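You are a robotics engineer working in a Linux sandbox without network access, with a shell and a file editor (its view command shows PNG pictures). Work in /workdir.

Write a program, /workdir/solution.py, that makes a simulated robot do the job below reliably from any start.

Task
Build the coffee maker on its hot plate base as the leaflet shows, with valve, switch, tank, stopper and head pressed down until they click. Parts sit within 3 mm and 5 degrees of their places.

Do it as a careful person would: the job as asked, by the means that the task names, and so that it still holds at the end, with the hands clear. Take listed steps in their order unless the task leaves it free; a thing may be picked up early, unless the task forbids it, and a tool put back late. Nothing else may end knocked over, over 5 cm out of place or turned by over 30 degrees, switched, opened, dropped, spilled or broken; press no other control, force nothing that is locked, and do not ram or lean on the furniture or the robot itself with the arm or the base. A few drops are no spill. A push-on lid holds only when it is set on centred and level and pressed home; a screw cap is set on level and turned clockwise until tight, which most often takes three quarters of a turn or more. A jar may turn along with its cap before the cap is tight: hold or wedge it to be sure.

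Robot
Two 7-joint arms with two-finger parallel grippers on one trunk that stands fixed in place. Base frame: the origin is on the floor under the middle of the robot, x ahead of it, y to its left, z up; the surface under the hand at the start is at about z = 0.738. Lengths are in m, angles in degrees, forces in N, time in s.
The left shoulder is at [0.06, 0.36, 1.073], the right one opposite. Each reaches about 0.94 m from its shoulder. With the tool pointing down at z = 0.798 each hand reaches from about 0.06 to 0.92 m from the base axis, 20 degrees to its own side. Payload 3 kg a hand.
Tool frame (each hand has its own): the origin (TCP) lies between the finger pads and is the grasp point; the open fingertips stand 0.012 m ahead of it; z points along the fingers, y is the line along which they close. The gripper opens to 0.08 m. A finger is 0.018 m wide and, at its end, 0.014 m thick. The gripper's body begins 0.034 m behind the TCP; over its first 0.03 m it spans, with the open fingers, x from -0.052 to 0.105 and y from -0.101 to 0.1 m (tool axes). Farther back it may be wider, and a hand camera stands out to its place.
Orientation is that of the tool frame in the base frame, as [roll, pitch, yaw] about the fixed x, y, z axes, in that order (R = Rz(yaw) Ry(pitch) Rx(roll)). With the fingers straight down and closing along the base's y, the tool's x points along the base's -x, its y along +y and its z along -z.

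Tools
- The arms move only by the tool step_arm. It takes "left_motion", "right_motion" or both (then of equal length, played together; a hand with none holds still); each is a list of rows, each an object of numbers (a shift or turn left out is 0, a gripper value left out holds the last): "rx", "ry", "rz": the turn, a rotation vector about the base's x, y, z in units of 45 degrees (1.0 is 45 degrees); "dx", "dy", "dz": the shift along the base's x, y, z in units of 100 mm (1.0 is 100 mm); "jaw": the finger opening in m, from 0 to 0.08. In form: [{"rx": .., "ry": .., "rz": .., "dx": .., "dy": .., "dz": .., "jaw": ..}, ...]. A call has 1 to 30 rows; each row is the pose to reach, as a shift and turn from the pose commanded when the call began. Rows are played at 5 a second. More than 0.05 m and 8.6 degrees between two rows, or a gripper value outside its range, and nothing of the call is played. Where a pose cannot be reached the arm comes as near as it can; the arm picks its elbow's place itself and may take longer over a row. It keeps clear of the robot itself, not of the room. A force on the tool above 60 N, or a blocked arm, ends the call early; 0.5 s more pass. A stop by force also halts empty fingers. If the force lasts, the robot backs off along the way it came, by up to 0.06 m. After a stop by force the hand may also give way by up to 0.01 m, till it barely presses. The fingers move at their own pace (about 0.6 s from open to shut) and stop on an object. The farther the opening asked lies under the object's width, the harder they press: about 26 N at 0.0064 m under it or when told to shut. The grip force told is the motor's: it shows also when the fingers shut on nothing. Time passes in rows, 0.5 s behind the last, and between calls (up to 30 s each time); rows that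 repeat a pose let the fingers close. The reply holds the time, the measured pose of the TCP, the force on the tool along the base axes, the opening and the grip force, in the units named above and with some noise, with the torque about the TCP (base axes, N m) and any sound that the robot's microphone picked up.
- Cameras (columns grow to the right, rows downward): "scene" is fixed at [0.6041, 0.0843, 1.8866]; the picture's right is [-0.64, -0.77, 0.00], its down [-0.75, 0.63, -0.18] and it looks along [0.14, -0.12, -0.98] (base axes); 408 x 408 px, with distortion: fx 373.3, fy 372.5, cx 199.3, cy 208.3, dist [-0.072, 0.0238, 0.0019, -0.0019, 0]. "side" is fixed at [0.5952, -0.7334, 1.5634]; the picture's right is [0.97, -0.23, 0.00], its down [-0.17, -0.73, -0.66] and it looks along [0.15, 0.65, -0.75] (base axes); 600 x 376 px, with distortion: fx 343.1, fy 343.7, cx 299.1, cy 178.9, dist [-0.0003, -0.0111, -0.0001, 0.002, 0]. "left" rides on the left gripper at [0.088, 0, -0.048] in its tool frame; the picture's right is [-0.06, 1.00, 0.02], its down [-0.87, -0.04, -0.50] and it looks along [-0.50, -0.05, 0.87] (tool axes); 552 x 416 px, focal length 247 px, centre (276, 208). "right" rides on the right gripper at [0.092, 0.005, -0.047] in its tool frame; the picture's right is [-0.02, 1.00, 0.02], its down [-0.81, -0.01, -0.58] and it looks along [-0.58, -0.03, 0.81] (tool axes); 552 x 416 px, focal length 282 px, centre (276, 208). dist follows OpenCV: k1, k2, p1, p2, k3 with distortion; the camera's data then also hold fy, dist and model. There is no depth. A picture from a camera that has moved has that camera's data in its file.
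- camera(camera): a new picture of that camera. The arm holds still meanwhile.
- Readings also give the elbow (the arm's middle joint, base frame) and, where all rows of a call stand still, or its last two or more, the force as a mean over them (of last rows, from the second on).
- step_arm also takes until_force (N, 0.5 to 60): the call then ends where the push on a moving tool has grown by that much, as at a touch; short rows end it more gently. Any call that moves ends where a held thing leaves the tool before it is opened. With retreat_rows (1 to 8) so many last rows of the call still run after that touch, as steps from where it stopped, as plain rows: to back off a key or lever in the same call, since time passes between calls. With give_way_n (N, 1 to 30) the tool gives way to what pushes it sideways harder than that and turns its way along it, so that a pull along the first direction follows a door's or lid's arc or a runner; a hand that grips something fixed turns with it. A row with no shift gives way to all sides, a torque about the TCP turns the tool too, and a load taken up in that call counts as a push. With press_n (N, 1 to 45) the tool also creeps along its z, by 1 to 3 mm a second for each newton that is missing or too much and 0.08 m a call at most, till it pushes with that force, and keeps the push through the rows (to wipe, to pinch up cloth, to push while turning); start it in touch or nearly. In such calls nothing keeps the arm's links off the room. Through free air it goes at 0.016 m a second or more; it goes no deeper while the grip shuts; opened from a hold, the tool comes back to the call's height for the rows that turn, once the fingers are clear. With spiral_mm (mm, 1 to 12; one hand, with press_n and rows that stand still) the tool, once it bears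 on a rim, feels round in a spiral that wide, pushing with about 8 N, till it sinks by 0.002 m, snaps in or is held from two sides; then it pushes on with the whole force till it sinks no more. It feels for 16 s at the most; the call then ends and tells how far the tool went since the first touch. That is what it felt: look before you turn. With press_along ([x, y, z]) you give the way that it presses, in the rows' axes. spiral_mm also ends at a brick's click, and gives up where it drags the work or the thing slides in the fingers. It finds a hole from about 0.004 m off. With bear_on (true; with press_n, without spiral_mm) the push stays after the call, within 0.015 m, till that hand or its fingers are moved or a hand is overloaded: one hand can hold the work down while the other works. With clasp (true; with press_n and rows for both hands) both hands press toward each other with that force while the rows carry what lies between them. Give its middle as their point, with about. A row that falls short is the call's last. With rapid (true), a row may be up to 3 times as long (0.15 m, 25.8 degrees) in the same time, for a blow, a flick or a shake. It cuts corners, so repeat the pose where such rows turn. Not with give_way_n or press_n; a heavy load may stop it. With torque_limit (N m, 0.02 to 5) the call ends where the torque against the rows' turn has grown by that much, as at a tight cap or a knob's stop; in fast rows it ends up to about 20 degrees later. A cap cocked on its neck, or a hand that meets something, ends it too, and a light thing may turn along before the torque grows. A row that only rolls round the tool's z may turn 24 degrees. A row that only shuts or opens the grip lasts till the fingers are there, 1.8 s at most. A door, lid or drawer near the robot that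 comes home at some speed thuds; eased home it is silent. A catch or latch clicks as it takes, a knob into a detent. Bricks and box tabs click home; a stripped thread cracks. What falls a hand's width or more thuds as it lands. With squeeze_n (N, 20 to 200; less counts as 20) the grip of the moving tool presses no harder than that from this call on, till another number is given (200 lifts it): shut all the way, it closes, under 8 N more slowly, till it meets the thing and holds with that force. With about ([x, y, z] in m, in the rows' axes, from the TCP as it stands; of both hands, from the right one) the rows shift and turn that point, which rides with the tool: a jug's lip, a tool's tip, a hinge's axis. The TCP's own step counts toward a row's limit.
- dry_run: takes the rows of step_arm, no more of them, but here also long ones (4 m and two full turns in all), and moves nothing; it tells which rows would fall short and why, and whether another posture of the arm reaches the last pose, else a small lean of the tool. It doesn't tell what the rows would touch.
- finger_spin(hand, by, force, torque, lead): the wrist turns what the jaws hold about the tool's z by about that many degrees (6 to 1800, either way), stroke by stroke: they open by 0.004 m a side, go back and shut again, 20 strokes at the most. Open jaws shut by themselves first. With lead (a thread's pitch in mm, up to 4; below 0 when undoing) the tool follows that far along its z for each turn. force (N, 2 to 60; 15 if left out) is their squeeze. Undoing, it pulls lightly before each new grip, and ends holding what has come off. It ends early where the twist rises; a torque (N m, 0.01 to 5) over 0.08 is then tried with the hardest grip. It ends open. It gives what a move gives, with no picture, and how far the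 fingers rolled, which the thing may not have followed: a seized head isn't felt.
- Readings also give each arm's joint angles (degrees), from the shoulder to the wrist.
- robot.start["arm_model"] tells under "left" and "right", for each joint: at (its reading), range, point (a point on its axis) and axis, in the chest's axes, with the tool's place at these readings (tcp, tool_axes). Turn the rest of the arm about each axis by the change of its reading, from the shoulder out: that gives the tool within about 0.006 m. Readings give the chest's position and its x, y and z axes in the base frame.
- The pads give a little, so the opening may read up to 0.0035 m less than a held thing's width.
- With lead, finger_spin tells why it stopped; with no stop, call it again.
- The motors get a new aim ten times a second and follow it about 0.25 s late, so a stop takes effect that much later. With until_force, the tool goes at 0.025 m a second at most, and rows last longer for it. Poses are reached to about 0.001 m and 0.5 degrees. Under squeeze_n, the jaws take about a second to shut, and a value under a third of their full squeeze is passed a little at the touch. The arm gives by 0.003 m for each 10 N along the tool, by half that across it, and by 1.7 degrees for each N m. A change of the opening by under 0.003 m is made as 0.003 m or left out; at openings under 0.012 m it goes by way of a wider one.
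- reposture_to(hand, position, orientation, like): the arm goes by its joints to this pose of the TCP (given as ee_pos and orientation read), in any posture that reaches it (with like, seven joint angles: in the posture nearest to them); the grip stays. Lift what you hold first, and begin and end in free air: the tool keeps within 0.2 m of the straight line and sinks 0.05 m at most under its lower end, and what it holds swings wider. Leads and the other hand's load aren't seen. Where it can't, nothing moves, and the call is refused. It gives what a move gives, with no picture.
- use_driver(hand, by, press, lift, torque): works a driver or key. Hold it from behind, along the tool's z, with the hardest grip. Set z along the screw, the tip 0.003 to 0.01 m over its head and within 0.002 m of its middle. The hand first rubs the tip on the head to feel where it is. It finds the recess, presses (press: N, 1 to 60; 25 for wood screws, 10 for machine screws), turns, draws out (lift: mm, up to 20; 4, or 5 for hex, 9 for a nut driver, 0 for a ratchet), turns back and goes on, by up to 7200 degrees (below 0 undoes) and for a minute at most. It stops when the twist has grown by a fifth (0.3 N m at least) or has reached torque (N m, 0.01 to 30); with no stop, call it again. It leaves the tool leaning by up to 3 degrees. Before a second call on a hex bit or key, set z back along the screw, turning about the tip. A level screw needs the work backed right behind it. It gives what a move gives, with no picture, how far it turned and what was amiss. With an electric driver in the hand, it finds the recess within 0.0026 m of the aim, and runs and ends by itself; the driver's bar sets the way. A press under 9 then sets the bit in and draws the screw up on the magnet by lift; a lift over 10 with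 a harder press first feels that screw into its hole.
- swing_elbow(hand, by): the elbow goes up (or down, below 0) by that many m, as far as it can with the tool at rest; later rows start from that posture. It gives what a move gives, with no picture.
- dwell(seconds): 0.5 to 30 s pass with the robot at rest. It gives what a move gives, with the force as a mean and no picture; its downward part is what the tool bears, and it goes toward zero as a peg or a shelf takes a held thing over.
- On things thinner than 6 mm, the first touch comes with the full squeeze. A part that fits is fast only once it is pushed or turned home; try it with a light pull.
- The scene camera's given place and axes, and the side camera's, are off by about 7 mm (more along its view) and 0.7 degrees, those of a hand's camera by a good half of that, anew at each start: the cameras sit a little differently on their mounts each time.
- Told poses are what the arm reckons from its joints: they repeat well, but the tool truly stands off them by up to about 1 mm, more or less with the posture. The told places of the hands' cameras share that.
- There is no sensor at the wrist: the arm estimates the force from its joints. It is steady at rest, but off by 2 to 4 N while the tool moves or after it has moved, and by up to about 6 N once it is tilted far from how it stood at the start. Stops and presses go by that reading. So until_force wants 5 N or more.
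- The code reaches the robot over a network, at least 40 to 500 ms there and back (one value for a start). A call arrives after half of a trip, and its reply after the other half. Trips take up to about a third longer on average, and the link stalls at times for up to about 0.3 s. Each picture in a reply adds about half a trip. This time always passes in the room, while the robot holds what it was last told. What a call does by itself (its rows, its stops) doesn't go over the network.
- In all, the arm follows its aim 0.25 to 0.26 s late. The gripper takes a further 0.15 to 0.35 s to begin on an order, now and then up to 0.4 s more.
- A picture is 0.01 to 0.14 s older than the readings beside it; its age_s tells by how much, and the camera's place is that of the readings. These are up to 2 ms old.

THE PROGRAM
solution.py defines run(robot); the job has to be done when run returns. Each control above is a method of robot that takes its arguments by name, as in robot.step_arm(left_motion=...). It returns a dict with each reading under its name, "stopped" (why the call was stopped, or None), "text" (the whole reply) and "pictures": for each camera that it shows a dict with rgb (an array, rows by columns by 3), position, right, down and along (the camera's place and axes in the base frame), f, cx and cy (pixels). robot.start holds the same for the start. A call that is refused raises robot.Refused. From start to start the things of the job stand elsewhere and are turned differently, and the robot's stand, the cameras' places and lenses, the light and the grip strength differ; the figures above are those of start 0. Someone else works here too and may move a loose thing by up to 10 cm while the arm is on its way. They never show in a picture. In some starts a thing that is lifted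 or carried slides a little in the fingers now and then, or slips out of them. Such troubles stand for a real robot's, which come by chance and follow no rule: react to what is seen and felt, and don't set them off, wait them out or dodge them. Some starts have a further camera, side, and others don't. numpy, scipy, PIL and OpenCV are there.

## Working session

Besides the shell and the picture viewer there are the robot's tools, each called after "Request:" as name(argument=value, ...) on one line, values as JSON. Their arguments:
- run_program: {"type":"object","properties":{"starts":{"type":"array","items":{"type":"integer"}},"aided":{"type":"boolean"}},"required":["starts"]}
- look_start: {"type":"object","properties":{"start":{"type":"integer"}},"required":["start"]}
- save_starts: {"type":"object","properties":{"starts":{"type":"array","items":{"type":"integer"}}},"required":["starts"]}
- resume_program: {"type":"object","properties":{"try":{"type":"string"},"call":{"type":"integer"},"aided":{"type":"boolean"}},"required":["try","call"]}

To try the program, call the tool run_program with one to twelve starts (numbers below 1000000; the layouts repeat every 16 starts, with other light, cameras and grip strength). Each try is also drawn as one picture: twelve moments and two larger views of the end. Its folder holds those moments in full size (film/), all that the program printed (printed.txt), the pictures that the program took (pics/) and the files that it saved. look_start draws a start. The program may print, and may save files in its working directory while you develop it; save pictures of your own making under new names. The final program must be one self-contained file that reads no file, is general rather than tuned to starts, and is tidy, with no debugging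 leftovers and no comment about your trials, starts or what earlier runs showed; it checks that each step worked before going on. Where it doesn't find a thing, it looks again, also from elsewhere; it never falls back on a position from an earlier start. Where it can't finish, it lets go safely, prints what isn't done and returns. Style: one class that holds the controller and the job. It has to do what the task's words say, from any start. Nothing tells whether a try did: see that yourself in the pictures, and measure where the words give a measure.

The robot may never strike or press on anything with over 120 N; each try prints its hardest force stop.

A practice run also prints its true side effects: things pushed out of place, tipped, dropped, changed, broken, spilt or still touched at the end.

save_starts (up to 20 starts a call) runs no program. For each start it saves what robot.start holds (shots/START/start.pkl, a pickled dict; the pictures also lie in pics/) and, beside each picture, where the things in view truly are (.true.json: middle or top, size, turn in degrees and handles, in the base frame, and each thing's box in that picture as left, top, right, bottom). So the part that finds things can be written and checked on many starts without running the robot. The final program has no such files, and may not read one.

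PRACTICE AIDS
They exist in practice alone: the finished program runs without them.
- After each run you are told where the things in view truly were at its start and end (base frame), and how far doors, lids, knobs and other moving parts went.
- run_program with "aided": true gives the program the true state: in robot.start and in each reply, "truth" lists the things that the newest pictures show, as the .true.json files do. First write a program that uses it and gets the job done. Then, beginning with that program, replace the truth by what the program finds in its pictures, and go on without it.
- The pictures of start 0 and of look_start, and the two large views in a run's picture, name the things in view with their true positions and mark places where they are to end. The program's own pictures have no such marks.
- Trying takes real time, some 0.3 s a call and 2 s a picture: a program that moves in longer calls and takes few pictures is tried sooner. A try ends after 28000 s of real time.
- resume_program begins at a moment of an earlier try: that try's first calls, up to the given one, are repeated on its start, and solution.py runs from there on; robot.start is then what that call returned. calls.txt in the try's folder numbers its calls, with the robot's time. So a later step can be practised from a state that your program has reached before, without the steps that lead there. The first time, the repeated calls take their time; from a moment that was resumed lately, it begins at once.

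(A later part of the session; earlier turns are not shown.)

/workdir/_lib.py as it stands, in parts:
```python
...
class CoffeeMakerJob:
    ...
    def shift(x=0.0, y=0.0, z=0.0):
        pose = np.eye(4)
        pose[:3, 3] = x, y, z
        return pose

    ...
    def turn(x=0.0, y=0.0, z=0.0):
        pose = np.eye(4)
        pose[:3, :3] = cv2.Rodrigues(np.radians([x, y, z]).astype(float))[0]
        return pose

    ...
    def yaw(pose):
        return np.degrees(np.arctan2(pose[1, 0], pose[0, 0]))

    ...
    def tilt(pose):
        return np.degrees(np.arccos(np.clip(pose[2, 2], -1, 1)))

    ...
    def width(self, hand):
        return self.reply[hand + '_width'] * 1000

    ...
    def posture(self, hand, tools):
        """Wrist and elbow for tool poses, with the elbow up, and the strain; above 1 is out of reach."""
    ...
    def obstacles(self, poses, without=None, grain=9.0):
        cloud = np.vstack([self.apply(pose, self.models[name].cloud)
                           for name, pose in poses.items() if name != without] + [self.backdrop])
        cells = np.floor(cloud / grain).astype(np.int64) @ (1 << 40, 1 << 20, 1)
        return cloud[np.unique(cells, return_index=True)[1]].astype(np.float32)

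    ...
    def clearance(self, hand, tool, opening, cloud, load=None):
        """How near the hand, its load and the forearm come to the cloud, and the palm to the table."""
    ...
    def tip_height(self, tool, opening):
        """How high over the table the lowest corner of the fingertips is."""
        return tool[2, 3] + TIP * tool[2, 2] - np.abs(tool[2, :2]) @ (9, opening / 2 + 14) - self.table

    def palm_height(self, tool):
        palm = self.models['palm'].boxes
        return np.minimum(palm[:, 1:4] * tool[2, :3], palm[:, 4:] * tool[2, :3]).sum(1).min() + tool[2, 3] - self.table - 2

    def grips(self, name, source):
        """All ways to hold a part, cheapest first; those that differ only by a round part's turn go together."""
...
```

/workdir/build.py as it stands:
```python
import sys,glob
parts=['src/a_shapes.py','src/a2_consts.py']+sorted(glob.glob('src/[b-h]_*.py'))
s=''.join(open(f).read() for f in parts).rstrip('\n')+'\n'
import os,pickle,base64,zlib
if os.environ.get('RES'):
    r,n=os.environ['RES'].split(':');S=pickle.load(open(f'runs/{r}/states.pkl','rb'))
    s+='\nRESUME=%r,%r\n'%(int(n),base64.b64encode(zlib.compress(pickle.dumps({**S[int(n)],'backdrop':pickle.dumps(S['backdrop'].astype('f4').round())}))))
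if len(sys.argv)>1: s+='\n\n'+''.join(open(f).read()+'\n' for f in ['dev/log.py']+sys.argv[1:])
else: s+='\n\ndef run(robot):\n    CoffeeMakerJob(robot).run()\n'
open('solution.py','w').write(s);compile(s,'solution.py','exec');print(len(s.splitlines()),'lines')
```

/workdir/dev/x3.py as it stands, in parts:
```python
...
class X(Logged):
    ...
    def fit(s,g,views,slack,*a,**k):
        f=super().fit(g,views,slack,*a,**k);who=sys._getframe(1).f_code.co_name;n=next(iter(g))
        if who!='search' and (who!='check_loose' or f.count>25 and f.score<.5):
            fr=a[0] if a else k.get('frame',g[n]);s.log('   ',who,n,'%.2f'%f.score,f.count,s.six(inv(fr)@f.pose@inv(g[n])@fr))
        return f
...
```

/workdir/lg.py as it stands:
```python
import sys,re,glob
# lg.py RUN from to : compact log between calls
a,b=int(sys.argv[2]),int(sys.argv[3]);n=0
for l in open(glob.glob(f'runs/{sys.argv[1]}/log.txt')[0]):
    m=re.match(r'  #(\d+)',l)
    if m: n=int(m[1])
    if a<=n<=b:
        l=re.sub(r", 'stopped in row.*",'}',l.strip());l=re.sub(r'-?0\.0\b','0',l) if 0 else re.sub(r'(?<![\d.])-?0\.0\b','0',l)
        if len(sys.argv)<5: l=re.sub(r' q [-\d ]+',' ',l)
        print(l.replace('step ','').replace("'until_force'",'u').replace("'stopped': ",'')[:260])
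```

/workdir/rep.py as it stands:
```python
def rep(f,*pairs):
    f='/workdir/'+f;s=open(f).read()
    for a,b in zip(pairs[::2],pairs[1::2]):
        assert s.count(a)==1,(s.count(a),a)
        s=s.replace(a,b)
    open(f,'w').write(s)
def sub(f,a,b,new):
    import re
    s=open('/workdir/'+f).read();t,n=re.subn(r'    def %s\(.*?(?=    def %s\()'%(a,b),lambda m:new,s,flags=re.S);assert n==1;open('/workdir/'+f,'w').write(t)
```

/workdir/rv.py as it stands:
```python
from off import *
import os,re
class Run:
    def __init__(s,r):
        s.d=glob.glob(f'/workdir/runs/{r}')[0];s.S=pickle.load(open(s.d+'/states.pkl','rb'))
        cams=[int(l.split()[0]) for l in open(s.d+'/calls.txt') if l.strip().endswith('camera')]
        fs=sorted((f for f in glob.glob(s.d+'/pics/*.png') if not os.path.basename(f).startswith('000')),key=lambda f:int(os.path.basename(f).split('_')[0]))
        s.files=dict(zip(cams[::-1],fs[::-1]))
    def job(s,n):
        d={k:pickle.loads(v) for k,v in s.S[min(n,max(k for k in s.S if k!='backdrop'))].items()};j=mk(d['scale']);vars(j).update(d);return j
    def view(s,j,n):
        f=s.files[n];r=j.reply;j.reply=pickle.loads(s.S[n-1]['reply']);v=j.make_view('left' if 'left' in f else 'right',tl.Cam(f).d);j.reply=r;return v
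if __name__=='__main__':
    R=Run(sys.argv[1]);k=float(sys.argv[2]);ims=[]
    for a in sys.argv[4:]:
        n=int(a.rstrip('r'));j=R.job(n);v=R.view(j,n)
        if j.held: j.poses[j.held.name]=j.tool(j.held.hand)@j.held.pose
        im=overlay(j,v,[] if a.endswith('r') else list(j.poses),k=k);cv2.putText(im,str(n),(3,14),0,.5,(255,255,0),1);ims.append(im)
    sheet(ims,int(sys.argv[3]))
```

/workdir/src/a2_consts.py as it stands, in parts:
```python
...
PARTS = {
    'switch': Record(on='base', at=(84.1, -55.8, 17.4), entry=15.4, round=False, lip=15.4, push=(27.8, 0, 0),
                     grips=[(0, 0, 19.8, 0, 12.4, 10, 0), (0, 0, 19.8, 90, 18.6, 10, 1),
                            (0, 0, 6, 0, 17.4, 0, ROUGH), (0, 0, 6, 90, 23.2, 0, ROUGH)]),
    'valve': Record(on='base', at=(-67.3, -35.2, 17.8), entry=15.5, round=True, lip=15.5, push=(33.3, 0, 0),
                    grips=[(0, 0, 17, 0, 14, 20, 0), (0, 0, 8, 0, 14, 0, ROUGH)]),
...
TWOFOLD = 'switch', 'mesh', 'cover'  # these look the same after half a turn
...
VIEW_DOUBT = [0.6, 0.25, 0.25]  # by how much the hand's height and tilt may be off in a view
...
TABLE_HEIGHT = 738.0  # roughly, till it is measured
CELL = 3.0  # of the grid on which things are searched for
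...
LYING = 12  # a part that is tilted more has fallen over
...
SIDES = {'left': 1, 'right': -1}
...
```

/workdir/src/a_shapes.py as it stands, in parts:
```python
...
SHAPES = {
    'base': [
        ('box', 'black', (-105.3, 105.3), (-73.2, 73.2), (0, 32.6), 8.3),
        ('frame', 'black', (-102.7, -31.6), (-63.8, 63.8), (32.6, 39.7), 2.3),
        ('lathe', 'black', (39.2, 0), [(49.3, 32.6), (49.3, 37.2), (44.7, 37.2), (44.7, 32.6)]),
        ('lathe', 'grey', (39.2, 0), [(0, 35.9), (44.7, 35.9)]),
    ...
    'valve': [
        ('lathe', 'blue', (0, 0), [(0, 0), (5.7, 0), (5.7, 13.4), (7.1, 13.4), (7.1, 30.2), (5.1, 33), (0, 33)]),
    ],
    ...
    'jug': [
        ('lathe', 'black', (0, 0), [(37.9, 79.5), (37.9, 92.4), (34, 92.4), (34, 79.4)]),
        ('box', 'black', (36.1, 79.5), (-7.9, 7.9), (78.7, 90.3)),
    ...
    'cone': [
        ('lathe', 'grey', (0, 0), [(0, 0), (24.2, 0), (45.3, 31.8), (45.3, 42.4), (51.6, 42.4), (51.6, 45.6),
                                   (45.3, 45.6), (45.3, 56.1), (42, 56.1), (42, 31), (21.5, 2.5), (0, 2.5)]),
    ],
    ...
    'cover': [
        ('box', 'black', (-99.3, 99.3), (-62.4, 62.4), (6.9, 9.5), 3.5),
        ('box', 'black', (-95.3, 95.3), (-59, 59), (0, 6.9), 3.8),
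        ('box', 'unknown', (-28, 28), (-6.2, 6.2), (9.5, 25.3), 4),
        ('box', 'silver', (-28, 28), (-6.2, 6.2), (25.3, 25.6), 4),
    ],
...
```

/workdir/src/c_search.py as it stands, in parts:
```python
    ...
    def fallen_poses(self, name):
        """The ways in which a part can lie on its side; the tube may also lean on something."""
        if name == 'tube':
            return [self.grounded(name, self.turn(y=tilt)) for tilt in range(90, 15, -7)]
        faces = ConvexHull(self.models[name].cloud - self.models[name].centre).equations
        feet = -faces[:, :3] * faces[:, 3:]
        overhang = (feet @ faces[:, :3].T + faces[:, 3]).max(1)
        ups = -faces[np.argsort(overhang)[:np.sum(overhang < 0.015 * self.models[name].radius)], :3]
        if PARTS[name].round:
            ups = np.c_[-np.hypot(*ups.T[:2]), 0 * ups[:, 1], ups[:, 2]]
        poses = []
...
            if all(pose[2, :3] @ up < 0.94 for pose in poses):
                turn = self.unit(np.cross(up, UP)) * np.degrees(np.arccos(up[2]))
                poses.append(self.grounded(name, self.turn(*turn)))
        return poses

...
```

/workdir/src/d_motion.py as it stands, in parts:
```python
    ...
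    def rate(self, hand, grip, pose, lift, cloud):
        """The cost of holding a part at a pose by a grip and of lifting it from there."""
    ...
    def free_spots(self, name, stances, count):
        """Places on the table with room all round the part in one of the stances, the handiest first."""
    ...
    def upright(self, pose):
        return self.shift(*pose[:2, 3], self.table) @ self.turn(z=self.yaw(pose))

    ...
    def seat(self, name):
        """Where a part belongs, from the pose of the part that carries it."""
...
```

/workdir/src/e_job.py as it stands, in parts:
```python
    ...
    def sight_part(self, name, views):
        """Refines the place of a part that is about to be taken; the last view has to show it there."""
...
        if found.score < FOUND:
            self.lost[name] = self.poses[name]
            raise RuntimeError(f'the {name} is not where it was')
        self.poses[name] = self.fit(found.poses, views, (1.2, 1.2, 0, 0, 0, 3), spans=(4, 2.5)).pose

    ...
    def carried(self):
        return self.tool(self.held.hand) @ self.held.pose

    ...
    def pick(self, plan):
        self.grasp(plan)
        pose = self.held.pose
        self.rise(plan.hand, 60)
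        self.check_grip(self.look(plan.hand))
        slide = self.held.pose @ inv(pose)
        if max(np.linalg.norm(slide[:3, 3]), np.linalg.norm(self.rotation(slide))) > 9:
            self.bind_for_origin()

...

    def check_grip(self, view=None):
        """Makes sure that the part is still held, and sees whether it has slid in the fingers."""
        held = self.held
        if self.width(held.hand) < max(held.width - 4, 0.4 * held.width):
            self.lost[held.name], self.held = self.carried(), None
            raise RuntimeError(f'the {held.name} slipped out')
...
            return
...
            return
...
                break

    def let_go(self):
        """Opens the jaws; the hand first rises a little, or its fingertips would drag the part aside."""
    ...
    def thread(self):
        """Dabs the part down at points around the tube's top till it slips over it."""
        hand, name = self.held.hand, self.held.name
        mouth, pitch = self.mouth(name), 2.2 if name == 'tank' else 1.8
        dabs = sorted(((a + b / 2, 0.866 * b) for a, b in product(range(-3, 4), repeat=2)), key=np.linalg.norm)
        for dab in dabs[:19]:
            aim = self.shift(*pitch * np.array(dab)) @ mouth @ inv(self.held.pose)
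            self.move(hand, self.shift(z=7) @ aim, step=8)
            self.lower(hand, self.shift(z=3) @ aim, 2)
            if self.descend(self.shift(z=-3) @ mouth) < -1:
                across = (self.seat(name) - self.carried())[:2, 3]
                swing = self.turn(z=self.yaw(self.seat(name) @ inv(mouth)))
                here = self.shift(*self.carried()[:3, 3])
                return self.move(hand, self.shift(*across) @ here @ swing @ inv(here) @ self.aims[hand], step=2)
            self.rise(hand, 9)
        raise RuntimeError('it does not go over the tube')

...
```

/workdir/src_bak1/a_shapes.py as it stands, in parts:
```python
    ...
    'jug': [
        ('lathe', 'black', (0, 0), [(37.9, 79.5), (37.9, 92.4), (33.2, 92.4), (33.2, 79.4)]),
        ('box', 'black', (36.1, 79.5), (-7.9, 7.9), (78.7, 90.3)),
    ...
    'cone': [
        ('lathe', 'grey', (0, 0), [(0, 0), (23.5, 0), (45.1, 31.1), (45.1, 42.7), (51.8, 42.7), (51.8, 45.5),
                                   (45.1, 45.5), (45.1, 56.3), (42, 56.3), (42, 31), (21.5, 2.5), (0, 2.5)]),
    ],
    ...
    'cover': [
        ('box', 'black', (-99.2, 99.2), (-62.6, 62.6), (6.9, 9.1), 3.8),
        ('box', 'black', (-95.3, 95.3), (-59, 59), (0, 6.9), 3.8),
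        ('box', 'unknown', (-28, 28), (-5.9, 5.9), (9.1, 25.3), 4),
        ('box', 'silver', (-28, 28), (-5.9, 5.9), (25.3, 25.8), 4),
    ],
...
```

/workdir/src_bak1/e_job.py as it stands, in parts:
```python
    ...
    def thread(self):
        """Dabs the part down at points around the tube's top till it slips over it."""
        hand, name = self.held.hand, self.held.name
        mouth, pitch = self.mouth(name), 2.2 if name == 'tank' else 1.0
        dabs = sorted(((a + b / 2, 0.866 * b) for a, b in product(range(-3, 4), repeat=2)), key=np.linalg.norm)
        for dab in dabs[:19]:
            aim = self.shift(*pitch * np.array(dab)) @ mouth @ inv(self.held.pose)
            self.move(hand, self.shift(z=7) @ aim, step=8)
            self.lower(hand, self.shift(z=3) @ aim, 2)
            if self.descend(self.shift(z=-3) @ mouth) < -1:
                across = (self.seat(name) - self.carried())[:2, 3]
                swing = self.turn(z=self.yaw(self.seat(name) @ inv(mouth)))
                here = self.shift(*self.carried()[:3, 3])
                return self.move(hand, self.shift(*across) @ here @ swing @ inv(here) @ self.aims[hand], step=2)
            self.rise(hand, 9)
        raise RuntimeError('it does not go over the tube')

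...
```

```bash
cd /workdir && python3 - <<'E'
from rep import *
rep('src/a_shapes.py',
"[(0, 0), (5.8, 0), (5.8, 15), (7.1, 15), (7.1, 30.6), (5.1, 33.3), (0, 33.3)]","[(0, 0), (5.7, 0), (5.7, 13.4), (7.1, 13.4), (7.1, 30.2), (5.1, 33), (0, 33)]",
"[(37.9, 79.5), (37.9, 92.4), (33.2, 92.4), (33.2, 79.4)]","[(37.9, 79.5), (37.9, 92.4), (34, 92.4), (34, 79.4)]",
"[(0, 0), (23.5, 0), (45.1, 31.1), (45.1, 42.7), (51.8, 42.7), (51.8, 45.5),\n                                   (45.1, 45.5), (45.1, 56.3), (42, 56.3),",
"[(0, 0), (24.2, 0), (45.3, 31.8), (45.3, 42.4), (51.6, 42.4), (51.6, 45.6),\n                                   (45.3, 45.6), (45.3, 56.1), (42, 56.1),",
"(-99.2, 99.2), (-62.6, 62.6), (6.9, 9.1), 3.8","(-99.3, 99.3), (-62.4, 62.4), (6.9, 9.5), 3.5",
"(-28, 28), (-5.9, 5.9), (9.1, 25.3), 4","(-28, 28), (-6.2, 6.2), (9.5, 25.3), 4",
"(-28, 28), (-5.9, 5.9), (25.3, 25.8), 4","(-28, 28), (-6.2, 6.2), (25.3, 25.6), 4")
rep('src/e_job.py',
"""        guess = {name: self.poses[name]}
        found = self.fit(guess, views[-1:], (2, 2, 0, 0, 0, 3))
""","""        found = self.fit({name: self.poses[name]}, views[-1:], (2, 2, 0, 0, 0, 3))
""",
"self.fit(guess, views, (1.2, 1.2, 0, 0, 0, 3)).pose","self.fit(found.poses, views, (1.2, 1.2, 0, 0, 0, 3), spans=(4, 2.5)).pose",
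"2.2 if name == 'tank' else 1.0","2.2 if name == 'tank' else 1.8")
sub('src/e_job.py','check_grip','let_go','''    def check_grip(self, view=None):
        """Makes sure that the part is still held, and sees whether it has slid in the fingers."""
        held = self.held
        if self.width(held.hand) < max(held.width - 4, 0.4 * held.width):
            self.lost[held.name], self.held = self.carried(), None
            raise RuntimeError(f'the {held.name} slipped out')
        if not view:
            return
        pose = held.pose
        score = self.fit({held.name: view.tool @ pose}, [view], FIRM, view.tool, (4, 3, 2.5)).score
        if score > 0.55:
            return
        # The simplest account of the picture is taken: a slide, else a slide with a swing.
        bar = max(score + 0.25, 0.65)
        for slack, swing, drop in [(SLID, 0, 0), *product([SWUNG], (0, -10, 10, -20, 20), range(0, 31, 6))]:
            guess = self.shift(z=-drop) @ view.tool @ self.turn(y=swing) @ pose
            found = self.fit({held.name: guess}, [view], slack, view.tool, (20, 12, 7, 4, 2.5))
            if found.score > bar:
                bar, held.pose = found.score + 0.05, inv(view.tool) @ found.pose
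            if bar > 0.85:
                break

''')
rep('src/a2_consts.py',"TABLE_HEIGHT = 738.0","""# How far a part may be off in the fingers, along and about the tool's axes.
FIRM, SLID, SWUNG = (0.4, 0.3, 0.4, 0.3, 0.4, 0.3), (3, 0.3, 5, 0.3, 0.4, 0.3), (2, 0.3, 4, 1.5, 5, 1.5)
TABLE_HEIGHT = 738.0""")
E
cat rep.py; python3 build.py dev/x3.py; python3 lg.py 018_start114 32 42 | cut -c1-160 | head -40
```

```text
def rep(f,*pairs):
    f='/workdir/'+f;s=open(f).read()
    for a,b in zip(pairs[::2],pairs[1::2]):
        assert s.count(a)==1,(s.count(a),a)
        s=s.replace(a,b)
    open(f,'w').write(s)
def sub(f,a,b,new):
    import re
    s=open('/workdir/'+f).read();t,n=re.subn(r'    def %s\(.*?(?=    def %s\()'%(a,b),lambda m:new,s,flags=re.S);assert n==1;open('/workdir/'+f,'w').write(t)
1624 lines
#32 repo r 1 [0 0 0]  -> [470.4 -420.3 1107.7] F [0.4 -0.6 0.4] w80.1 g0 
search base 0.46 2174 [699.7 11.4 720.8 0 0 -54.4]
search cover 1.00 922 [665.2 364.5 732.4 0 0 -96.2]
search tank 0.97 1288 [809.9 180.4 732.4 0 0 -85.5]
search stopper 0.91 455 [699.6 -283.7 732.4 0 0 0]
search cone 0.96 257 [843.9 -333.9 732.4 0 0 0]
search mesh 0.89 687 [688.1 -414.2 732.4 0 0 64.5]
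search tube 0.71 418 [884.9 -6.3 735.2 0 0 0]
search tube stand 0.77 657 [885.1 -6.6 732.4 0 0 88.9]
search valve 0.77 406 [634.7 190.5 735.2 0 0 0]
search valve stand 0.71 794 [634.7 190.6 732.4 0 0 -91.6]
search switch 0.99 620 [788.1 -193.0 732.4 0 0 -111.3]
search arm 0.77 424 [599.6 -225.6 732.4 0 0 -98.3]
search head 0.95 1173 [826.6 364.1 732.4 0 0 -90.4]
search jug 0.88 674 [888.0 -118.3 732.4 0 0 -79.0]
sight_tube tube 1.00 276 [0 0 0 -0.1 -0.1 0]
> 32 survey scale 0.954/0.953 table 732.6/733
> 32 pick switch right 8 [0 -0.5 31.6 7.9 -7.9 89.8]
#33 r 15 [317.2 227.5 -283.5]  -> [786.6 -192.5 824.1] F [0.9 1.1 1.4] w27.6 g0 
#34 cam right
sight_part switch 0.00 204 [0 0 0 0 0 0]
> 34 TROUBLE switch the switch is not where it was
#35 r 7 [-63.4 41.9 130.9]  -> [723.6 -150.6 955.4] F [0.4 -1.2 1.2] w80.1 g0 
#36 cam right
#37 r 8 [14.6 -150.0 9.8]  -> [738.3 -300.9 965.0] F [0.5 -0.1 1.4] w80.1 g0 
#38 cam right
#39 r 20 [83.9 39.4 -9.8]  -> [822.2 -261.1 955.3] F [-0.5 0.2 0] w80.1 g0 
#40 cam right
search switch 0.48 382 [756.8 -278.8 732.6 0 0 83.4]
search switch 0.62 436 [763.5 -263.8 740.9 -22.8 -105.5 120.4]
search switch 0.96 410 [762.3 -263.2 741.7 49.9 -71.6 56.6]
search switch 0.98 408 [761.9 -263.1 741.7 76.7 54.8 -87.0]
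search switch 0.62 440 [763.6 -263.8 741.0 81.0 -17.9 -20.4]
search_fallen switch 0.97 411 [0 0.1 0 1.0 -0.4 1.1]
> 40 TROUBLE switch there is no way to take it
> 40 TROUBLE switch there is no way to take it
> 40 TROUBLE switch there is no way to take it
> 40 TROUBLE switch there is no way to take it
> 40 TROUBLE switch there is no way to take it
> 40 TROUBLE switch there is no way to take it
```

```bash
cd /workdir && export OMP_NUM_THREADS=1; python3 rv.py 018_start114 1.3 2 36 40
```

```text
(no output)
```

View /workdir/pics/m.png

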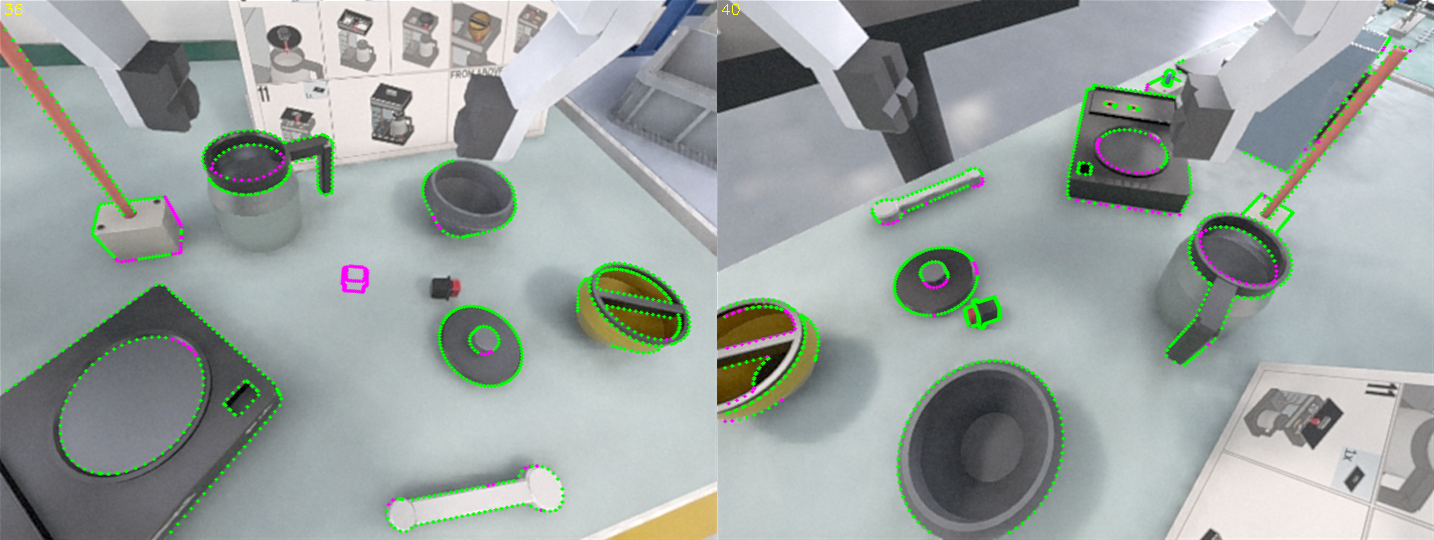

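```bash
cd /workdir; cat t11.py; tail -30 /tmp/t11b.txt | cut -c1-200; cat > t14.py <<'E'
from rv import *
R=Run('018_start114');j=R.job(41);j.backdrop=R.S['backdrop'];n='switch';P=j.poses[n];print(P,j.tilt(P),j.table)
G=j.grips(n,P);print(len(G))
cloud=j.obstacles(j.poses,without=n,grain=3.)
for (g,) in G:
    t=P@g.pose
    print(g.kind,'%.1f'%g.cost,'toolz',t[:3,2],'tip %.1f palm %.1f'%(j.tip_height(t,g.opening),j.palm_height(t)),[('%.2f'%j.posture(h,t).strain[0],'%.0f'%j.clearance(h,t,g.opening,cloud)) for h in SIDES])
E
export OMP_NUM_THREADS=1; python3 t14.py | tr -d "'" | awk 'NR<6 || NR%2==0'
```

```text
from tplan import *
# t11.py parts reps layouts.. : random fallen parts: can the planner get them to the seat?
ims=[]
def draw(j,n,w):
    im=np.full((200,400,3),255,np.uint8)
    for m,c in [(None,j.backdrop)]+[(m,j.apply(p,j.models[m].cloud)) for m,p in j.poses.items()]:
        u=((650-c[:,1])/3).astype(int).clip(0,399);v=((1100-c[:,0])/3).astype(int).clip(0,199);im[v,u]=(255,0,0) if m==n else (0,0,200) if m=='tank' else (120,120,120)
    cv2.putText(im,w,(3,195),0,.4,(0,0,0),1);return im
for s in map(int,sys.argv[3:]):
    rng=np.random.default_rng(s);j=world(s);o=[];t=time.time()
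    for n in PARTS:
        if n[:2] in sys.argv[1]:
          keep=dict(j.poses);tree=KDTree(j.obstacles(j.poses,without=n,grain=3.)[:,:2])
          for rep in range(int(sys.argv[2])):
            j.poses=dict(keep)
            for _ in range(999):
                R=j.fallen_poses(n);r=R[0] if n=='tube' else R[rng.integers(len(R))]
                if j.tilt(r)>120: continue
                p=j.shift(*keep[n][:2,3]+rng.normal(0,35,2))@j.turn(z=rng.uniform(0,360))@r
                if tree.query(j.apply(p,j.models[n].cloud)[:,:2])[0].min()>5: break
            j.poses[n]=p;w=n[:2]+'%d:'%j.tilt(p);im=draw(j,n,'')
            for k in range(4):
                q=j.plan(n,j.poses)
                if q: w+='%d/%d'%(180-j.tilt(j.poses[n]@q.pick.pose),180-j.tilt(j.seat(n)@q.place.pose));break
                try: q=j.detour(n);m,spot=q.name,q.spot
                except RuntimeError: w+='FAIL';break
                w+=('[%s]'%m[:3] if m!=n else 'U' if j.tilt(spot)<12 else 'T');j.poses[m]=j.upright(spot) if j.tilt(spot)<12 else spot
                if n in TWOFOLD and j.tilt(j.poses[n])<12 and abs(j.yaw(np.linalg.inv(j.seat(n))@j.poses[n]))>90: j.poses[n]=j.poses[n]@j.turn(z=180)
            o.append(w)
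            if '/' not in w: cv2.putText(im,f'{s} {w}',(3,195),0,.4,(0,0,0),1);ims.append(im)
          j.poses=keep
        j.poses[n]=j.seat(n);j.built.append(n)
    print(s,*o,'%.0fs'%(time.time()-t),flush=True)
if ims: sheet(ims[:9],3,'/workdir/pics/f_%s.png'%sys.argv[1])
Traceback (most recent call last):
  File "/workdir/t11.py", line 17, in <module>
    R=j.fallen_poses(n);r=R[0] if n=='tube' else R[rng.integers(len(R))]
                                                   ~~~~~~~~~~~~^^^^^^^^
  File "numpy/random/_generator.pyx", line 677, in numpy.random._generator.Generator.integers
  File "numpy/random/_bounded_integers.pyx", line 1334, in numpy.random._bounded_integers._rand_int64
ValueError: high <= 0
[[  -0.04    0.95   -0.32  761.92]
 [  -0.12   -0.32   -0.94 -263.08]
 [  -0.99    0.      0.13  741.68]
 [   0.      0.      0.      1.  ]] 82.78573795916633 732.6016606079273
116
(0, 0) 0.0 toolz [ 0.32  0.94 -0.13] tip 2.5 palm -36.3 [(5.61, -62), (0.98, -62)]
(0, 0) 0.1 toolz [ 0.32  0.92 -0.21] tip 2.0 palm -31.5 [(5.49, -62), (0.95, -62)]
(0, 0) 0.1 toolz [ 0.32  0.95 -0.04] tip 3.3 palm -45.1 [(5.73, -59), (1.01, -59)]
(0, 0) 0.2 toolz [ 0.31  0.9  -0.3 ] tip 1.6 palm -26.3 [(5.37, -52), (0.91, -52)]
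(0, 0) 0.6 toolz [ 0.3   0.88 -0.38] tip 1.3 palm -20.9 [(5.24, -42), (0.88, -42)]
(0, 0) 1.0 toolz [ 0.29  0.84 -0.46] tip 1.0 palm -15.3 [(5.11, -33), (0.83, -33)]
(0, 0) 1.6 toolz [ 0.27  0.8  -0.53] tip 0.8 palm -9.4 [(4.97, -24), (0.78, -24)]
(0, 0) 2.2 toolz [ 0.26  0.75 -0.6 ] tip 0.8 palm -3.4 [(4.82, -16), (0.73, -16)]
(0, 0) 3.1 toolz [ 0.24  0.7  -0.67] tip 0.8 palm 2.7 [(4.68, -15), (0.66, -15)]
(0, 0) 4.0 toolz [ 0.22  0.64 -0.73] tip 0.8 palm 8.8 [(4.53, -14), (0.59, -14)]
(0, 0) 5.1 toolz [ 0.2   0.58 -0.79] tip 0.9 palm 14.9 [(4.38, -14), (0.50, -14)]
(0, 0) 6.2 toolz [ 0.17  0.51 -0.84] tip 1.1 palm 21.0 [(4.24, -12), (0.40, -12)]
(0, 0) 7.6 toolz [ 0.15  0.44 -0.88] tip 1.4 palm 27.0 [(4.09, -11), (0.31, -11)]
(0, 0) 9.0 toolz [ 0.13  0.37 -0.92] tip 1.8 palm 32.8 [(3.95, -11), (0.44, -11)]
(0, 0) 10.6 toolz [ 0.1   0.29 -0.95] tip 2.3 palm 38.5 [(3.81, -11), (0.59, -11)]
(0, 0) 12.2 toolz [ 0.07  0.21 -0.98] tip 2.8 palm 42.1 [(3.68, -11), (0.75, -11)]
(0, 0) 14.1 toolz [ 0.04  0.13 -0.99] tip 3.4 palm 44.5 [(3.56, -9), (0.90, -9)]
(0, 0) 16.0 toolz [ 0.02  0.05 -1.  ] tip 4.0 palm 46.6 [(3.44, -8), (1.04, -8)]
(0, 0) 18.1 toolz [-0.01 -0.04 -1.  ] tip 4.0 palm 46.8 [(3.34, -8), (1.15, -8)]
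(0, 0) 20.2 toolz [-0.04 -0.12 -0.99] tip 3.2 palm 40.9 [(3.24, -9), (1.25, -9)]
(0, 0) 22.6 toolz [-0.07 -0.2  -0.98] tip 2.5 palm 30.4 [(3.15, -11), (1.33, -11)]
(0, 0) 25.0 toolz [-0.1  -0.28 -0.96] tip 1.8 palm 19.6 [(3.07, -11), (1.39, -11)]
(0, 0) 27.6 toolz [-0.12 -0.36 -0.93] tip 1.2 palm 8.8 [(3.00, -11), (1.44, -11)]
(0, 0) 30.2 toolz [-0.15 -0.43 -0.89] tip 0.8 palm -1.8 [(2.95, -11), (1.47, -11)]
(0, 0) 33.1 toolz [-0.17 -0.5  -0.85] tip 0.8 palm -12.1 [(2.90, -12), (1.47, -12)]
(0, 0) 36.0 toolz [-0.2  -0.57 -0.8 ] tip 0.8 palm -22.3 [(2.87, -22), (1.46, -22)]
(0, 0) 39.1 toolz [-0.22 -0.64 -0.74] tip 0.8 palm -32.3 [(2.84, -32), (1.46, -32)]
(0, 0) 42.2 toolz [-0.24 -0.69 -0.68] tip 0.8 palm -42.1 [(2.83, -42), (1.47, -42)]
(0, 0) 45.6 toolz [-0.26 -0.75 -0.61] tip 0.8 palm -51.5 [(2.83, -52), (1.43, -52)]
(2, 0) 50.0 toolz [ 0.32  0.94 -0.13] tip 0.9 palm -38.0 [(5.50, -62), (1.00, -62)]
(2, 0) 50.1 toolz [ 0.32  0.92 -0.21] tip 0.8 palm -32.7 [(5.39, -62), (0.96, -62)]
(2, 0) 50.1 toolz [ 0.32  0.95 -0.04] tip 1.9 palm -46.5 [(5.62, -62), (1.03, -62)]
(2, 0) 50.2 toolz [ 0.31  0.9  -0.3 ] tip 0.8 palm -27.2 [(5.27, -51), (0.93, -51)]
(2, 0) 50.6 toolz [ 0.3   0.88 -0.38] tip 0.8 palm -21.4 [(5.14, -42), (0.89, -42)]
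(2, 0) 51.0 toolz [ 0.29  0.84 -0.46] tip 0.8 palm -15.5 [(5.00, -32), (0.84, -32)]
(2, 0) 51.6 toolz [ 0.27  0.8  -0.53] tip 0.8 palm -9.5 [(4.86, -24), (0.79, -24)]
(2, 0) 52.2 toolz [ 0.26  0.75 -0.6 ] tip 0.8 palm -3.4 [(4.72, -24), (0.74, -24)]
(2, 0) 53.1 toolz [ 0.24  0.7  -0.67] tip 0.8 palm 2.7 [(4.58, -23), (0.67, -23)]
(2, 0) 54.0 toolz [ 0.22  0.64 -0.73] tip 0.8 palm 8.8 [(4.43, -19), (0.59, -19)]
(2, 0) 55.1 toolz [ 0.2   0.58 -0.79] tip 0.8 palm 14.8 [(4.29, -15), (0.50, -15)]
(2, 0) 56.2 toolz [ 0.17  0.51 -0.84] tip 0.8 palm 20.6 [(4.14, -12), (0.40, -12)]
(2, 0) 57.6 toolz [ 0.15  0.44 -0.88] tip 0.8 palm 26.3 [(4.00, -11), (0.32, -11)]
(2, 0) 59.0 toolz [ 0.13  0.37 -0.92] tip 0.8 palm 31.8 [(3.86, -11), (0.46, -11)]
(2, 0) 60.6 toolz [ 0.1   0.29 -0.95] tip 0.8 palm 37.1 [(3.73, -11), (0.62, -11)]
(2, 0) 62.2 toolz [ 0.07  0.21 -0.98] tip 0.8 palm 40.1 [(3.60, -11), (0.77, -11)]
(2, 0) 64.1 toolz [ 0.04  0.13 -0.99] tip 0.8 palm 41.9 [(3.49, -11), (0.92, -11)]
(2, 0) 66.0 toolz [ 0.02  0.05 -1.  ] tip 0.8 palm 43.4 [(3.37, -11), (1.06, -11)]
(2, 0) 68.1 toolz [-0.01 -0.04 -1.  ] tip 0.8 palm 43.6 [(3.27, -11), (1.17, -11)]
(2, 0) 70.2 toolz [-0.04 -0.12 -0.99] tip 0.8 palm 38.5 [(3.17, -11), (1.26, -11)]
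(2, 0) 72.6 toolz [-0.07 -0.2  -0.98] tip 0.8 palm 28.7 [(3.08, -11), (1.34, -11)]
(2, 0) 75.0 toolz [-0.1  -0.28 -0.96] tip 0.8 palm 18.6 [(3.01, -11), (1.40, -11)]
(2, 0) 77.6 toolz [-0.12 -0.36 -0.93] tip 0.8 palm 8.4 [(2.94, -10), (1.44, -10)]
(2, 0) 80.2 toolz [-0.15 -0.43 -0.89] tip 0.8 palm -1.8 [(2.89, -9), (1.47, -9)]
(2, 0) 83.1 toolz [-0.17 -0.5  -0.85] tip 0.8 palm -12.1 [(2.84, -12), (1.47, -12)]
(2, 0) 86.0 toolz [-0.2  -0.57 -0.8 ] tip 0.8 palm -22.3 [(2.81, -22), (1.46, -22)]
(2, 0) 89.1 toolz [-0.22 -0.64 -0.74] tip 0.8 palm -32.3 [(2.79, -32), (1.48, -32)]
(2, 0) 92.2 toolz [-0.24 -0.69 -0.68] tip 0.8 palm -42.1 [(2.78, -42), (1.43, -42)]
(2, 0) 95.6 toolz [-0.26 -0.75 -0.61] tip 0.8 palm -51.5 [(2.78, -52), (1.44, -52)]
```

```bash
cd /workdir && python3 - <<'E'
from rep import *
sub('src/d_motion.py','detour','grounded','''    def own_move(self, name, poses):
        """A move of a part to a place on the table where it is better to take.

        A fallen part is raised so far that it stands up by itself when it is let go.
        """
        source = poses[name]
        if not self.plan(name, poses, [source]):
            return None
        goals, stances = None, [self.upright(self.seat(name)), self.upright(source)]
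        if self.tilt(source) > LYING:
            stances = self.stances(name, 90 if name == 'tube' else self.tilt(source), (70, -70, 130, -130))
            if name != 'tube':
                goals = self.free_spots(name, self.stances(name, 8, range(0, 360, 40)), 300)
                plan = self.plan(name, poses, goals)
                if plan:
                    return plan
        for spot in self.free_spots(name, stances, 32):
            plan = self.plan(name, poses, [spot])
            if plan and self.plan(name, {**poses, name: spot}, goals):
                return plan
        return None

    def detour(self, name):
        """A move on the table, of the part itself or of a neighbour that is in the hand's way."""
        plan, source = self.own_move(name, self.poses), self.poses[name]
        if plan:
            return plan
        loose = [other for other in PARTS if other not in self.built + [name]
                 and (other + ' stand' not in SHAPES or self.tilt(self.poses[other]) > LYING)]
        near = sorted(loose, key=lambda other: np.linalg.norm((self.poses[other] - source)[:2, 3]))[:5]
        near = [other for other in near if self.plan(other, self.poses, [self.poses[other]])]
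        for group in [[other] for other in near] + [near[:count + 1] for count in range(1, len(near))]:
            rest = {other: pose for other, pose in self.poses.items() if other not in group}
            wish = self.plan(name, rest) or self.own_move(name, rest)
            for other in group if wish else ():
                pose = self.poses[other]
                stances = [pose] if self.tilt(pose) > LYING else [self.upright(self.seat(other)), self.upright(pose)]
                clear = [spot for spot in [pose, *self.free_spots(other, stances, 40)]
                         if self.rate(wish.hand, wish.pick, source, 60, self.obstacles({other: spot}, grain=3.0)) < np.inf]
                plan = clear and clear[0] is not pose and self.plan(other, self.poses, clear)
                if plan:
                    return plan
        raise RuntimeError('there is no way to take it')

''')
E
cat > t14.py <<'E'
from rv import *
R=Run(sys.argv[1]);j=R.job(int(sys.argv[2]));j.backdrop=R.S['backdrop'];n=sys.argv[3]
for k in range(6):
    t=time.time();q=j.plan(n,j.poses)
    if q: print('seat',q.hand,q.cost);break
    q=j.detour(n);print(q.name,q.hand,'%.0f'%q.cost,q.spot[:3,3],'tilt %.0f'%j.tilt(q.spot),'%.0fs'%(time.time()-t))
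    j.poses[q.name]=j.upright(q.spot) if j.tilt(q.spot)<12 else q.spot
    if n in TWOFOLD and j.tilt(j.poses[n])<12 and abs(j.yaw(np.linalg.inv(j.seat(n))@j.poses[n]))>90: j.poses[n]=j.poses[n]@j.turn(z=180)
E
export OMP_NUM_THREADS=1; timeout 400 python3 t14.py 018_start114 41 switch; cat src/c_search.py
```

```text
stopper right 2 [ 620.  -110.   732.6] tilt 0 20s
cone right 1 [ 680.  -200.   732.6] tilt 0 14s
switch right 14 [ 620.   -380.    741.68] tilt 83 27s
switch right 22 [ 650.   -530.    733.88] tilt 8 1s
seat right 7.818424363139301
    # ------------------------------------------------------------------ searching

    def uncovered(self, view, without):
        """For a coarse grid of pixels: the rays, and whether they miss the hands and all known things."""
        rows, columns = view.rgb.shape[:2]
        pixels = np.stack(np.meshgrid(np.arange(1.5, columns, 4), np.arange(1.5, rows, 4)), -1)
        rays = self.rays(view, pixels.reshape(-1, 2))
        things = [item for item in [*self.poses.items(), *view.hands] if item[0] not in without]
        free = self.cast(things, self.eye(view)[:3, 3], rays)[0] == TABLE
        return rays.reshape(*pixels.shape[:2], 3), free.reshape(pixels.shape[:2])

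    def tints(self, view):
        """The picture's colours measured against the table's, which is its commonest bright tint."""
        if view.tints is None:
            rays, free = self.uncovered(view, ())
            origin = self.eye(view)[:3, 3]
            ground = origin + rays * (self.table - origin[2]) / np.minimum(rays[..., 2:], -1e-3)
            free = free & (np.abs(ground[..., :2] - (760, 50)) < (180, 500)).all(-1)
            colours = cv2.resize(view.rgb, free.shape[::-1], interpolation=cv2.INTER_AREA)[free] + 1
            table = np.array(COLOURS['table'], np.float32)
            if len(colours) > 50:
                colours = colours[colours[:, 1] > 0.7 * np.percentile(colours[:, 1], 75)]
                colours = colours[::1 + len(colours) // 500]
                hues = np.log(colours[:, ::2] / colours[:, 1:2])
                alike = np.linalg.norm(hues[:, None] - hues, axis=2) < 0.025
                table = np.median(colours[alike[alike.sum(1).argmax()]], axis=0)
            logs = np.log(cv2.blur(view.rgb, (3, 3)) / table * 0.85 + 0.15)
            view.tints = np.dstack([logs.mean(2), logs[..., 0] - logs[..., 1], logs[..., 2] - logs[..., 1]])
        return view.tints

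    def sweep(self, views, colour, area, heights, without):
        """For each cell of level grids, how far the views agree (0 to 1) that it has the colour."""
        (x0, x1), (y0, y1) = area
        size = int((x1 - x0) / CELL), int((y1 - y0) / CELL)
        sums = np.zeros((len(heights), size[1], size[0], 2), np.float32) + np.float32([-0.23, 0.1]) * len(views)
        mean, spread = np.float32(TINTS[colour])
        for view in views:
            likeness = np.exp(-0.5 * (((self.tints(view) - mean) / spread) ** 4).sum(2))
            free = cv2.resize(self.uncovered(view, without)[1].astype(np.float32), likeness.shape[::-1])
            votes = np.dstack([np.log(0.1 + 0.9 * likeness) * free, free])
            lens = np.array([[view.f, 0, view.centre[0]], [0, view.f, view.centre[1]], [0, 0, 1]])
            for level, z in zip(sums, heights):
                cells = np.array([[CELL, 0, x0], [0, CELL, y0], [0, 0, z], [0, 0, 1]])
                level += cv2.warpPerspective(votes, lens @ inv(self.eye(view))[:3] @ cells, size,
                                             flags=cv2.WARP_INVERSE_MAP | cv2.INTER_LINEAR)
        return np.exp(sums[..., 0] / sums[..., 1])

    def candidates(self, name, views, area, rest, turns):
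        """The likeliest places, each with its likely poses: the thing's colour within it, and not around it."""
        model = self.models[name]
        body, cloud = self.apply(rest, model.body), self.apply(rest, model.cloud)
        low, high = body[:, 2].min(), body[:, 2].max()
        heights = np.linspace(high - 1, low + 0.3 * (high - low), int(np.clip((high - low) / 15, 1, 4)))
        half = int(np.linalg.norm(cloud[:, :2], axis=1).max() / CELL) + 7
        wide = np.add(area, (-half * CELL, half * CELL))
        grids = self.sweep(views, model.main, wide, heights, (name, name + ' stand'))

        def footprint(points, turn, grow):
            image = np.zeros((2 * half + 1,) * 2, np.float32)
            cells = np.rint(self.apply(self.turn(z=turn), points) / CELL).astype(int) + half
            image[cells[:, 1], cells[:, 0]] = 1
            image = cv2.morphologyEx(image, cv2.MORPH_CLOSE, np.ones((3, 3)))
            return cv2.dilate(image, cv2.getStructuringElement(cv2.MORPH_ELLIPSE, (2 * grow + 1,) * 2))

        scores = np.zeros((len(turns), *grids.shape[1:]), np.float32)
        for score, turn in zip(scores, turns):
            ring = footprint(body, turn, 5) - footprint(body, turn, 2)
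            slices = [footprint(body[np.abs(body[:, 2] - z) < 5], turn, 0) for z in heights]
            for grid, inside in zip(grids, slices):
                score += cv2.filter2D(grid, -1, inside - ring * inside.sum() / ring.sum()) / np.sum(slices)
        scores = scores[:, half:-half, half:-half]
        for _ in range(8):
            _, y, x = np.unravel_index(scores.argmax(), scores.shape)
            place, tints, poses = self.shift(area[0][0] + x * CELL, area[1][0] + y * CELL), scores[:, y, x], []
            tint = tints.max()
            while tints.max() >= tint - 0.2 * abs(tint):
                turn = turns[tints.argmax()]
                poses.append(place @ self.turn(z=turn) @ rest)
                tints[np.abs((turns - turn + 180) % 360 - 180) < 15] = -9
            yield tint, poses
            scores[:, max(y - 6, 0):y + 7, max(x - 6, 0):x + 7] = -1

    def search(self, name, views, area=BENCH, rest=None, rise=0, riders=None):
        """The best fit of a thing, with those that ride on it, anywhere in an area of the table."""
        if rest is None:
            rest = self.shift(z=self.table + STAND_FLOOR * (name + ' stand' in SHAPES))
        spins = name in PARTS and PARTS[name].round and abs(rest[2, 2]) > 0.99
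        best = Record(pose=None, score=0, count=0, tint=0, merit=-1)
        for tint, poses in self.candidates(name, views, area, rest, np.arange(0, 360, 360 if spins else 6)):
            if tint < (0.85 if best.score > 0.7 else 0.4) * best.tint:
                break
            for pose in poses:
                guess = {name: pose, **{other: pose @ place for other, place in (riders or {}).items()}}
                fitted = self.fit(guess, views, (6, 6, rise, 0, 0, 0 if spins else 8))
                fitted.tint, fitted.merit = tint, fitted.score + 0.3 * tint + 0.15 * np.log(1 + fitted.count)
                best = max(best, fitted, key=lambda found: found.merit)
        return best

    def fallen_poses(self, name):
        """The ways in which a part can lie on its side; the tube may also lean on something."""
        if name == 'tube':
            return [self.grounded(name, self.turn(y=tilt)) for tilt in range(90, 15, -7)]
        faces = ConvexHull(self.models[name].cloud - self.models[name].centre).equations
        feet = -faces[:, :3] * faces[:, 3:]
        overhang = (feet @ faces[:, :3].T + faces[:, 3]).max(1)
        ups = -faces[np.argsort(overhang)[:np.sum(overhang < 0.015 * self.models[name].radius)], :3]
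        if PARTS[name].round:
            ups = np.c_[-np.hypot(*ups.T[:2]), 0 * ups[:, 1], ups[:, 2]]
        poses = []
        for up in ups[np.abs(ups[:, 2] - 0.3) < 0.6]:
            if all(pose[2, :3] @ up < 0.94 for pose in poses):
                turn = self.unit(np.cross(up, UP)) * np.degrees(np.arccos(up[2]))
                poses.append(self.grounded(name, self.turn(*turn)))
        return poses

    def search_fallen(self, name, views, area):
        """The best fit of a part that lies on its side."""
        best = max((self.search(name, views, area, rest, rise=2) for rest in self.fallen_poses(name)),
                   key=lambda found: found.merit, default=Record(score=0, merit=-1))
        if best.score:
            middle = best.pose @ self.shift(*self.models[name].centre)
            slack = (2, 2, 2, 4, 4, 0 if PARTS[name].round else 12)
            fine = self.fit(best.poses, views, slack, frame=middle, spans=(9, 6, 4, 2.5))
            if fine.score > best.score + 0.08:
                best.pose, best.merit, best.score = fine.pose, best.merit + fine.score - best.score, fine.score
            if PARTS[name].round:
                best.pose = best.pose @ self.turn(z=np.degrees(np.arctan2(best.pose[2, 1], best.pose[2, 0])))
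            if (best.pose - self.grounded(name, best.pose))[2, 3] < 3:
                best.pose = self.grounded(name, best.pose)
            best.poses = {name: best.pose}
        return best

    def patch(self, views, colour, area, close):
        """The largest patch of a colour at the table's level, as a grid."""
        mask = np.uint8(self.sweep(views, colour, area, [self.table], ())[0] > 0.3)
        for step, size in ((cv2.MORPH_CLOSE, close), (cv2.MORPH_OPEN, close + 4)):
            mask = cv2.morphologyEx(mask, step, np.ones((size, size)))
        count, labels, stats, _ = cv2.connectedComponentsWithStats(mask)
        return labels == 1 + (stats[1:, cv2.CC_STAT_AREA].argmax() if count > 1 else 0)

    def map_bench(self, views):
        """Notes the table's extent, and the faces of the crate and of the leaflet, which leans back."""
        walls = [np.zeros((1, 3))]
        for colour, lean, top in (('paper', 0.55, 265), ('navy', 0, 135)):
            first = self.patch(views, colour, BACK_OF_BENCH, 7).argmax(1)
            foot = CELL * np.c_[first, np.arange(len(first))][first > 0] + np.min(BACK_OF_BENCH, axis=1)
            walls += [np.insert(foot + (lean * z, 0), 2, self.table + z, axis=1) for z in range(0, top, 8)]
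        self.backdrop = np.vstack(walls)
        bare = cv2.erode(np.uint8(self.patch(views, 'table', BENCH, 3)), np.ones((17, 17)))
        used = [self.apply(pose, self.models[name].cloud[::9])[:, :2] for name, pose in self.poses.items()]
        self.room = ConvexHull(np.vstack(used + [CELL * np.argwhere(bare.T) + np.min(BENCH, axis=1)])).equations
```

```bash
cd /workdir && python3 build.py dev/x3.py
```

```text
1638 lines
```

Request:
run_program(starts=[114,115], aided=true)

```text
start 114: the program ran to its end; ended at 868 s after 405 calls; force stops 0; side effects: none; picture: runs/019_start114/film.png
truly, at the start (base frame, m): hot plate base middle [0.697, 0.011, 0.752], turned -54.0 degrees; riser tube middle [0.884, -0.006, 0.832], turned -92.0 degrees; steel jug middle [0.891, -0.137, 0.777], turned -79.0 degrees; filter cone middle [0.843, -0.333, 0.76], turned -124.0 degrees; mesh filter middle [0.688, -0.413, 0.758], turned -117.0 degrees; spray arm middle [0.6, -0.225, 0.74], turned -98.0 degrees; top cover middle [0.665, 0.365, 0.746], turned -96.0 degrees; inlet valve middle [0.635, 0.19, 0.752], turned -92.0 degrees; rocker switch middle [0.787, -0.193, 0.747], turned -109.0 degrees; water tank middle [0.81, 0.18, 0.808], turned -85.0 degrees; jug stopper middle [0.699, -0.283, 0.744], turned -83.0 degrees; brew head middle [0.826, 0.364, 0.755], turned -91.0 degrees
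truly, at the end (base frame, m): hot plate base middle [0.697, 0.011, 0.752], turned -54.0 degrees; steel jug middle [0.729, -0.032, 0.812], turned -54.0 degrees; filter cone middle [0.72, -0.019, 0.904], turned -133.0 degrees; mesh filter middle [0.72, -0.019, 0.906], turned -53.0 degrees; spray arm middle [0.691, 0.02, 0.939], turned -53.0 degrees; top cover middle [0.697, 0.012, 0.956], turned -54.0 degrees; inlet valve middle [0.632, 0.043, 0.766], turned -42.0 degrees; rocker switch middle [0.702, -0.085, 0.764], turned -53.0 degrees; water tank middle [0.659, 0.063, 0.839], turned -54.0 degrees; jug stopper middle [0.717, -0.016, 0.86], turned -47.0 degrees; brew head middle [0.697, 0.012, 0.928], turned -54.0 degrees
The coffee maker is built.

start 115: the program ran to its end; ended at 350 s after 158 calls; force stops 0; side effects: none; picture: runs/019_start115/film.png
truly, at the start (base frame, m): hot plate base middle [0.691, -0.07, 0.757], turned -103.0 degrees; riser tube middle [0.87, -0.08, 0.838], turned -97.0 degrees; steel jug middle [0.743, -0.284, 0.783], turned -98.0 degrees; filter cone middle [0.763, -0.432, 0.765], turned -103.0 degrees; mesh filter middle [0.605, -0.449, 0.763], turned -113.0 degrees; spray arm middle [0.556, -0.296, 0.745], turned -95.0 degrees; top cover middle [0.703, 0.303, 0.751], turned -107.0 degrees; inlet valve middle [0.64, 0.139, 0.757], turned -97.0 degrees; rocker switch middle [0.681, -0.232, 0.752], turned -130.0 degrees; water tank middle [0.795, 0.138, 0.813], turned -110.0 degrees; jug stopper middle [0.655, -0.312, 0.749], turned -117.0 degrees; brew head middle [0.932, 0.293, 0.76], turned -59.0 degrees
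truly, at the end (base frame, m): hot plate base middle [0.691, -0.07, 0.757], turned -103.0 degrees; riser tube middle [0.87, -0.08, 0.838], turned -97.0 degrees; steel jug middle [0.765, -0.279, 0.783], turned -103.0 degrees; filter cone middle [0.763, -0.432, 0.765], turned -103.0 degrees; mesh filter middle [0.605, -0.449, 0.763], turned -113.0 degrees; spray arm middle [0.556, -0.296, 0.745], turned -95.0 degrees; top cover middle [0.703, 0.303, 0.751], turned -107.0 degrees; inlet valve middle [0.694, 0.013, 0.777], turned 26.0 degrees; rocker switch middle [0.621, -0.137, 0.769], turned -103.0 degrees; water tank middle [0.795, 0.138, 0.813], turned -110.0 degrees; jug stopper middle [0.655, -0.312, 0.749], turned -117.0 degrees; brew head middle [0.932, 0.293, 0.76], turned -59.0 degrees
valve: the valve is not to be seen in its seat
valve: something nearby was moved
valve: there is no way to take it
valve: there is no way to take it
valve: there is no way to take it
valve: there is no way to take it
valve: there is no way to take it
valve: there is no way to take it
Stopped: the valve could not be put in
Not done: valve, tube, tank, jug, stopper, head, cone, mesh, arm, cover
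```

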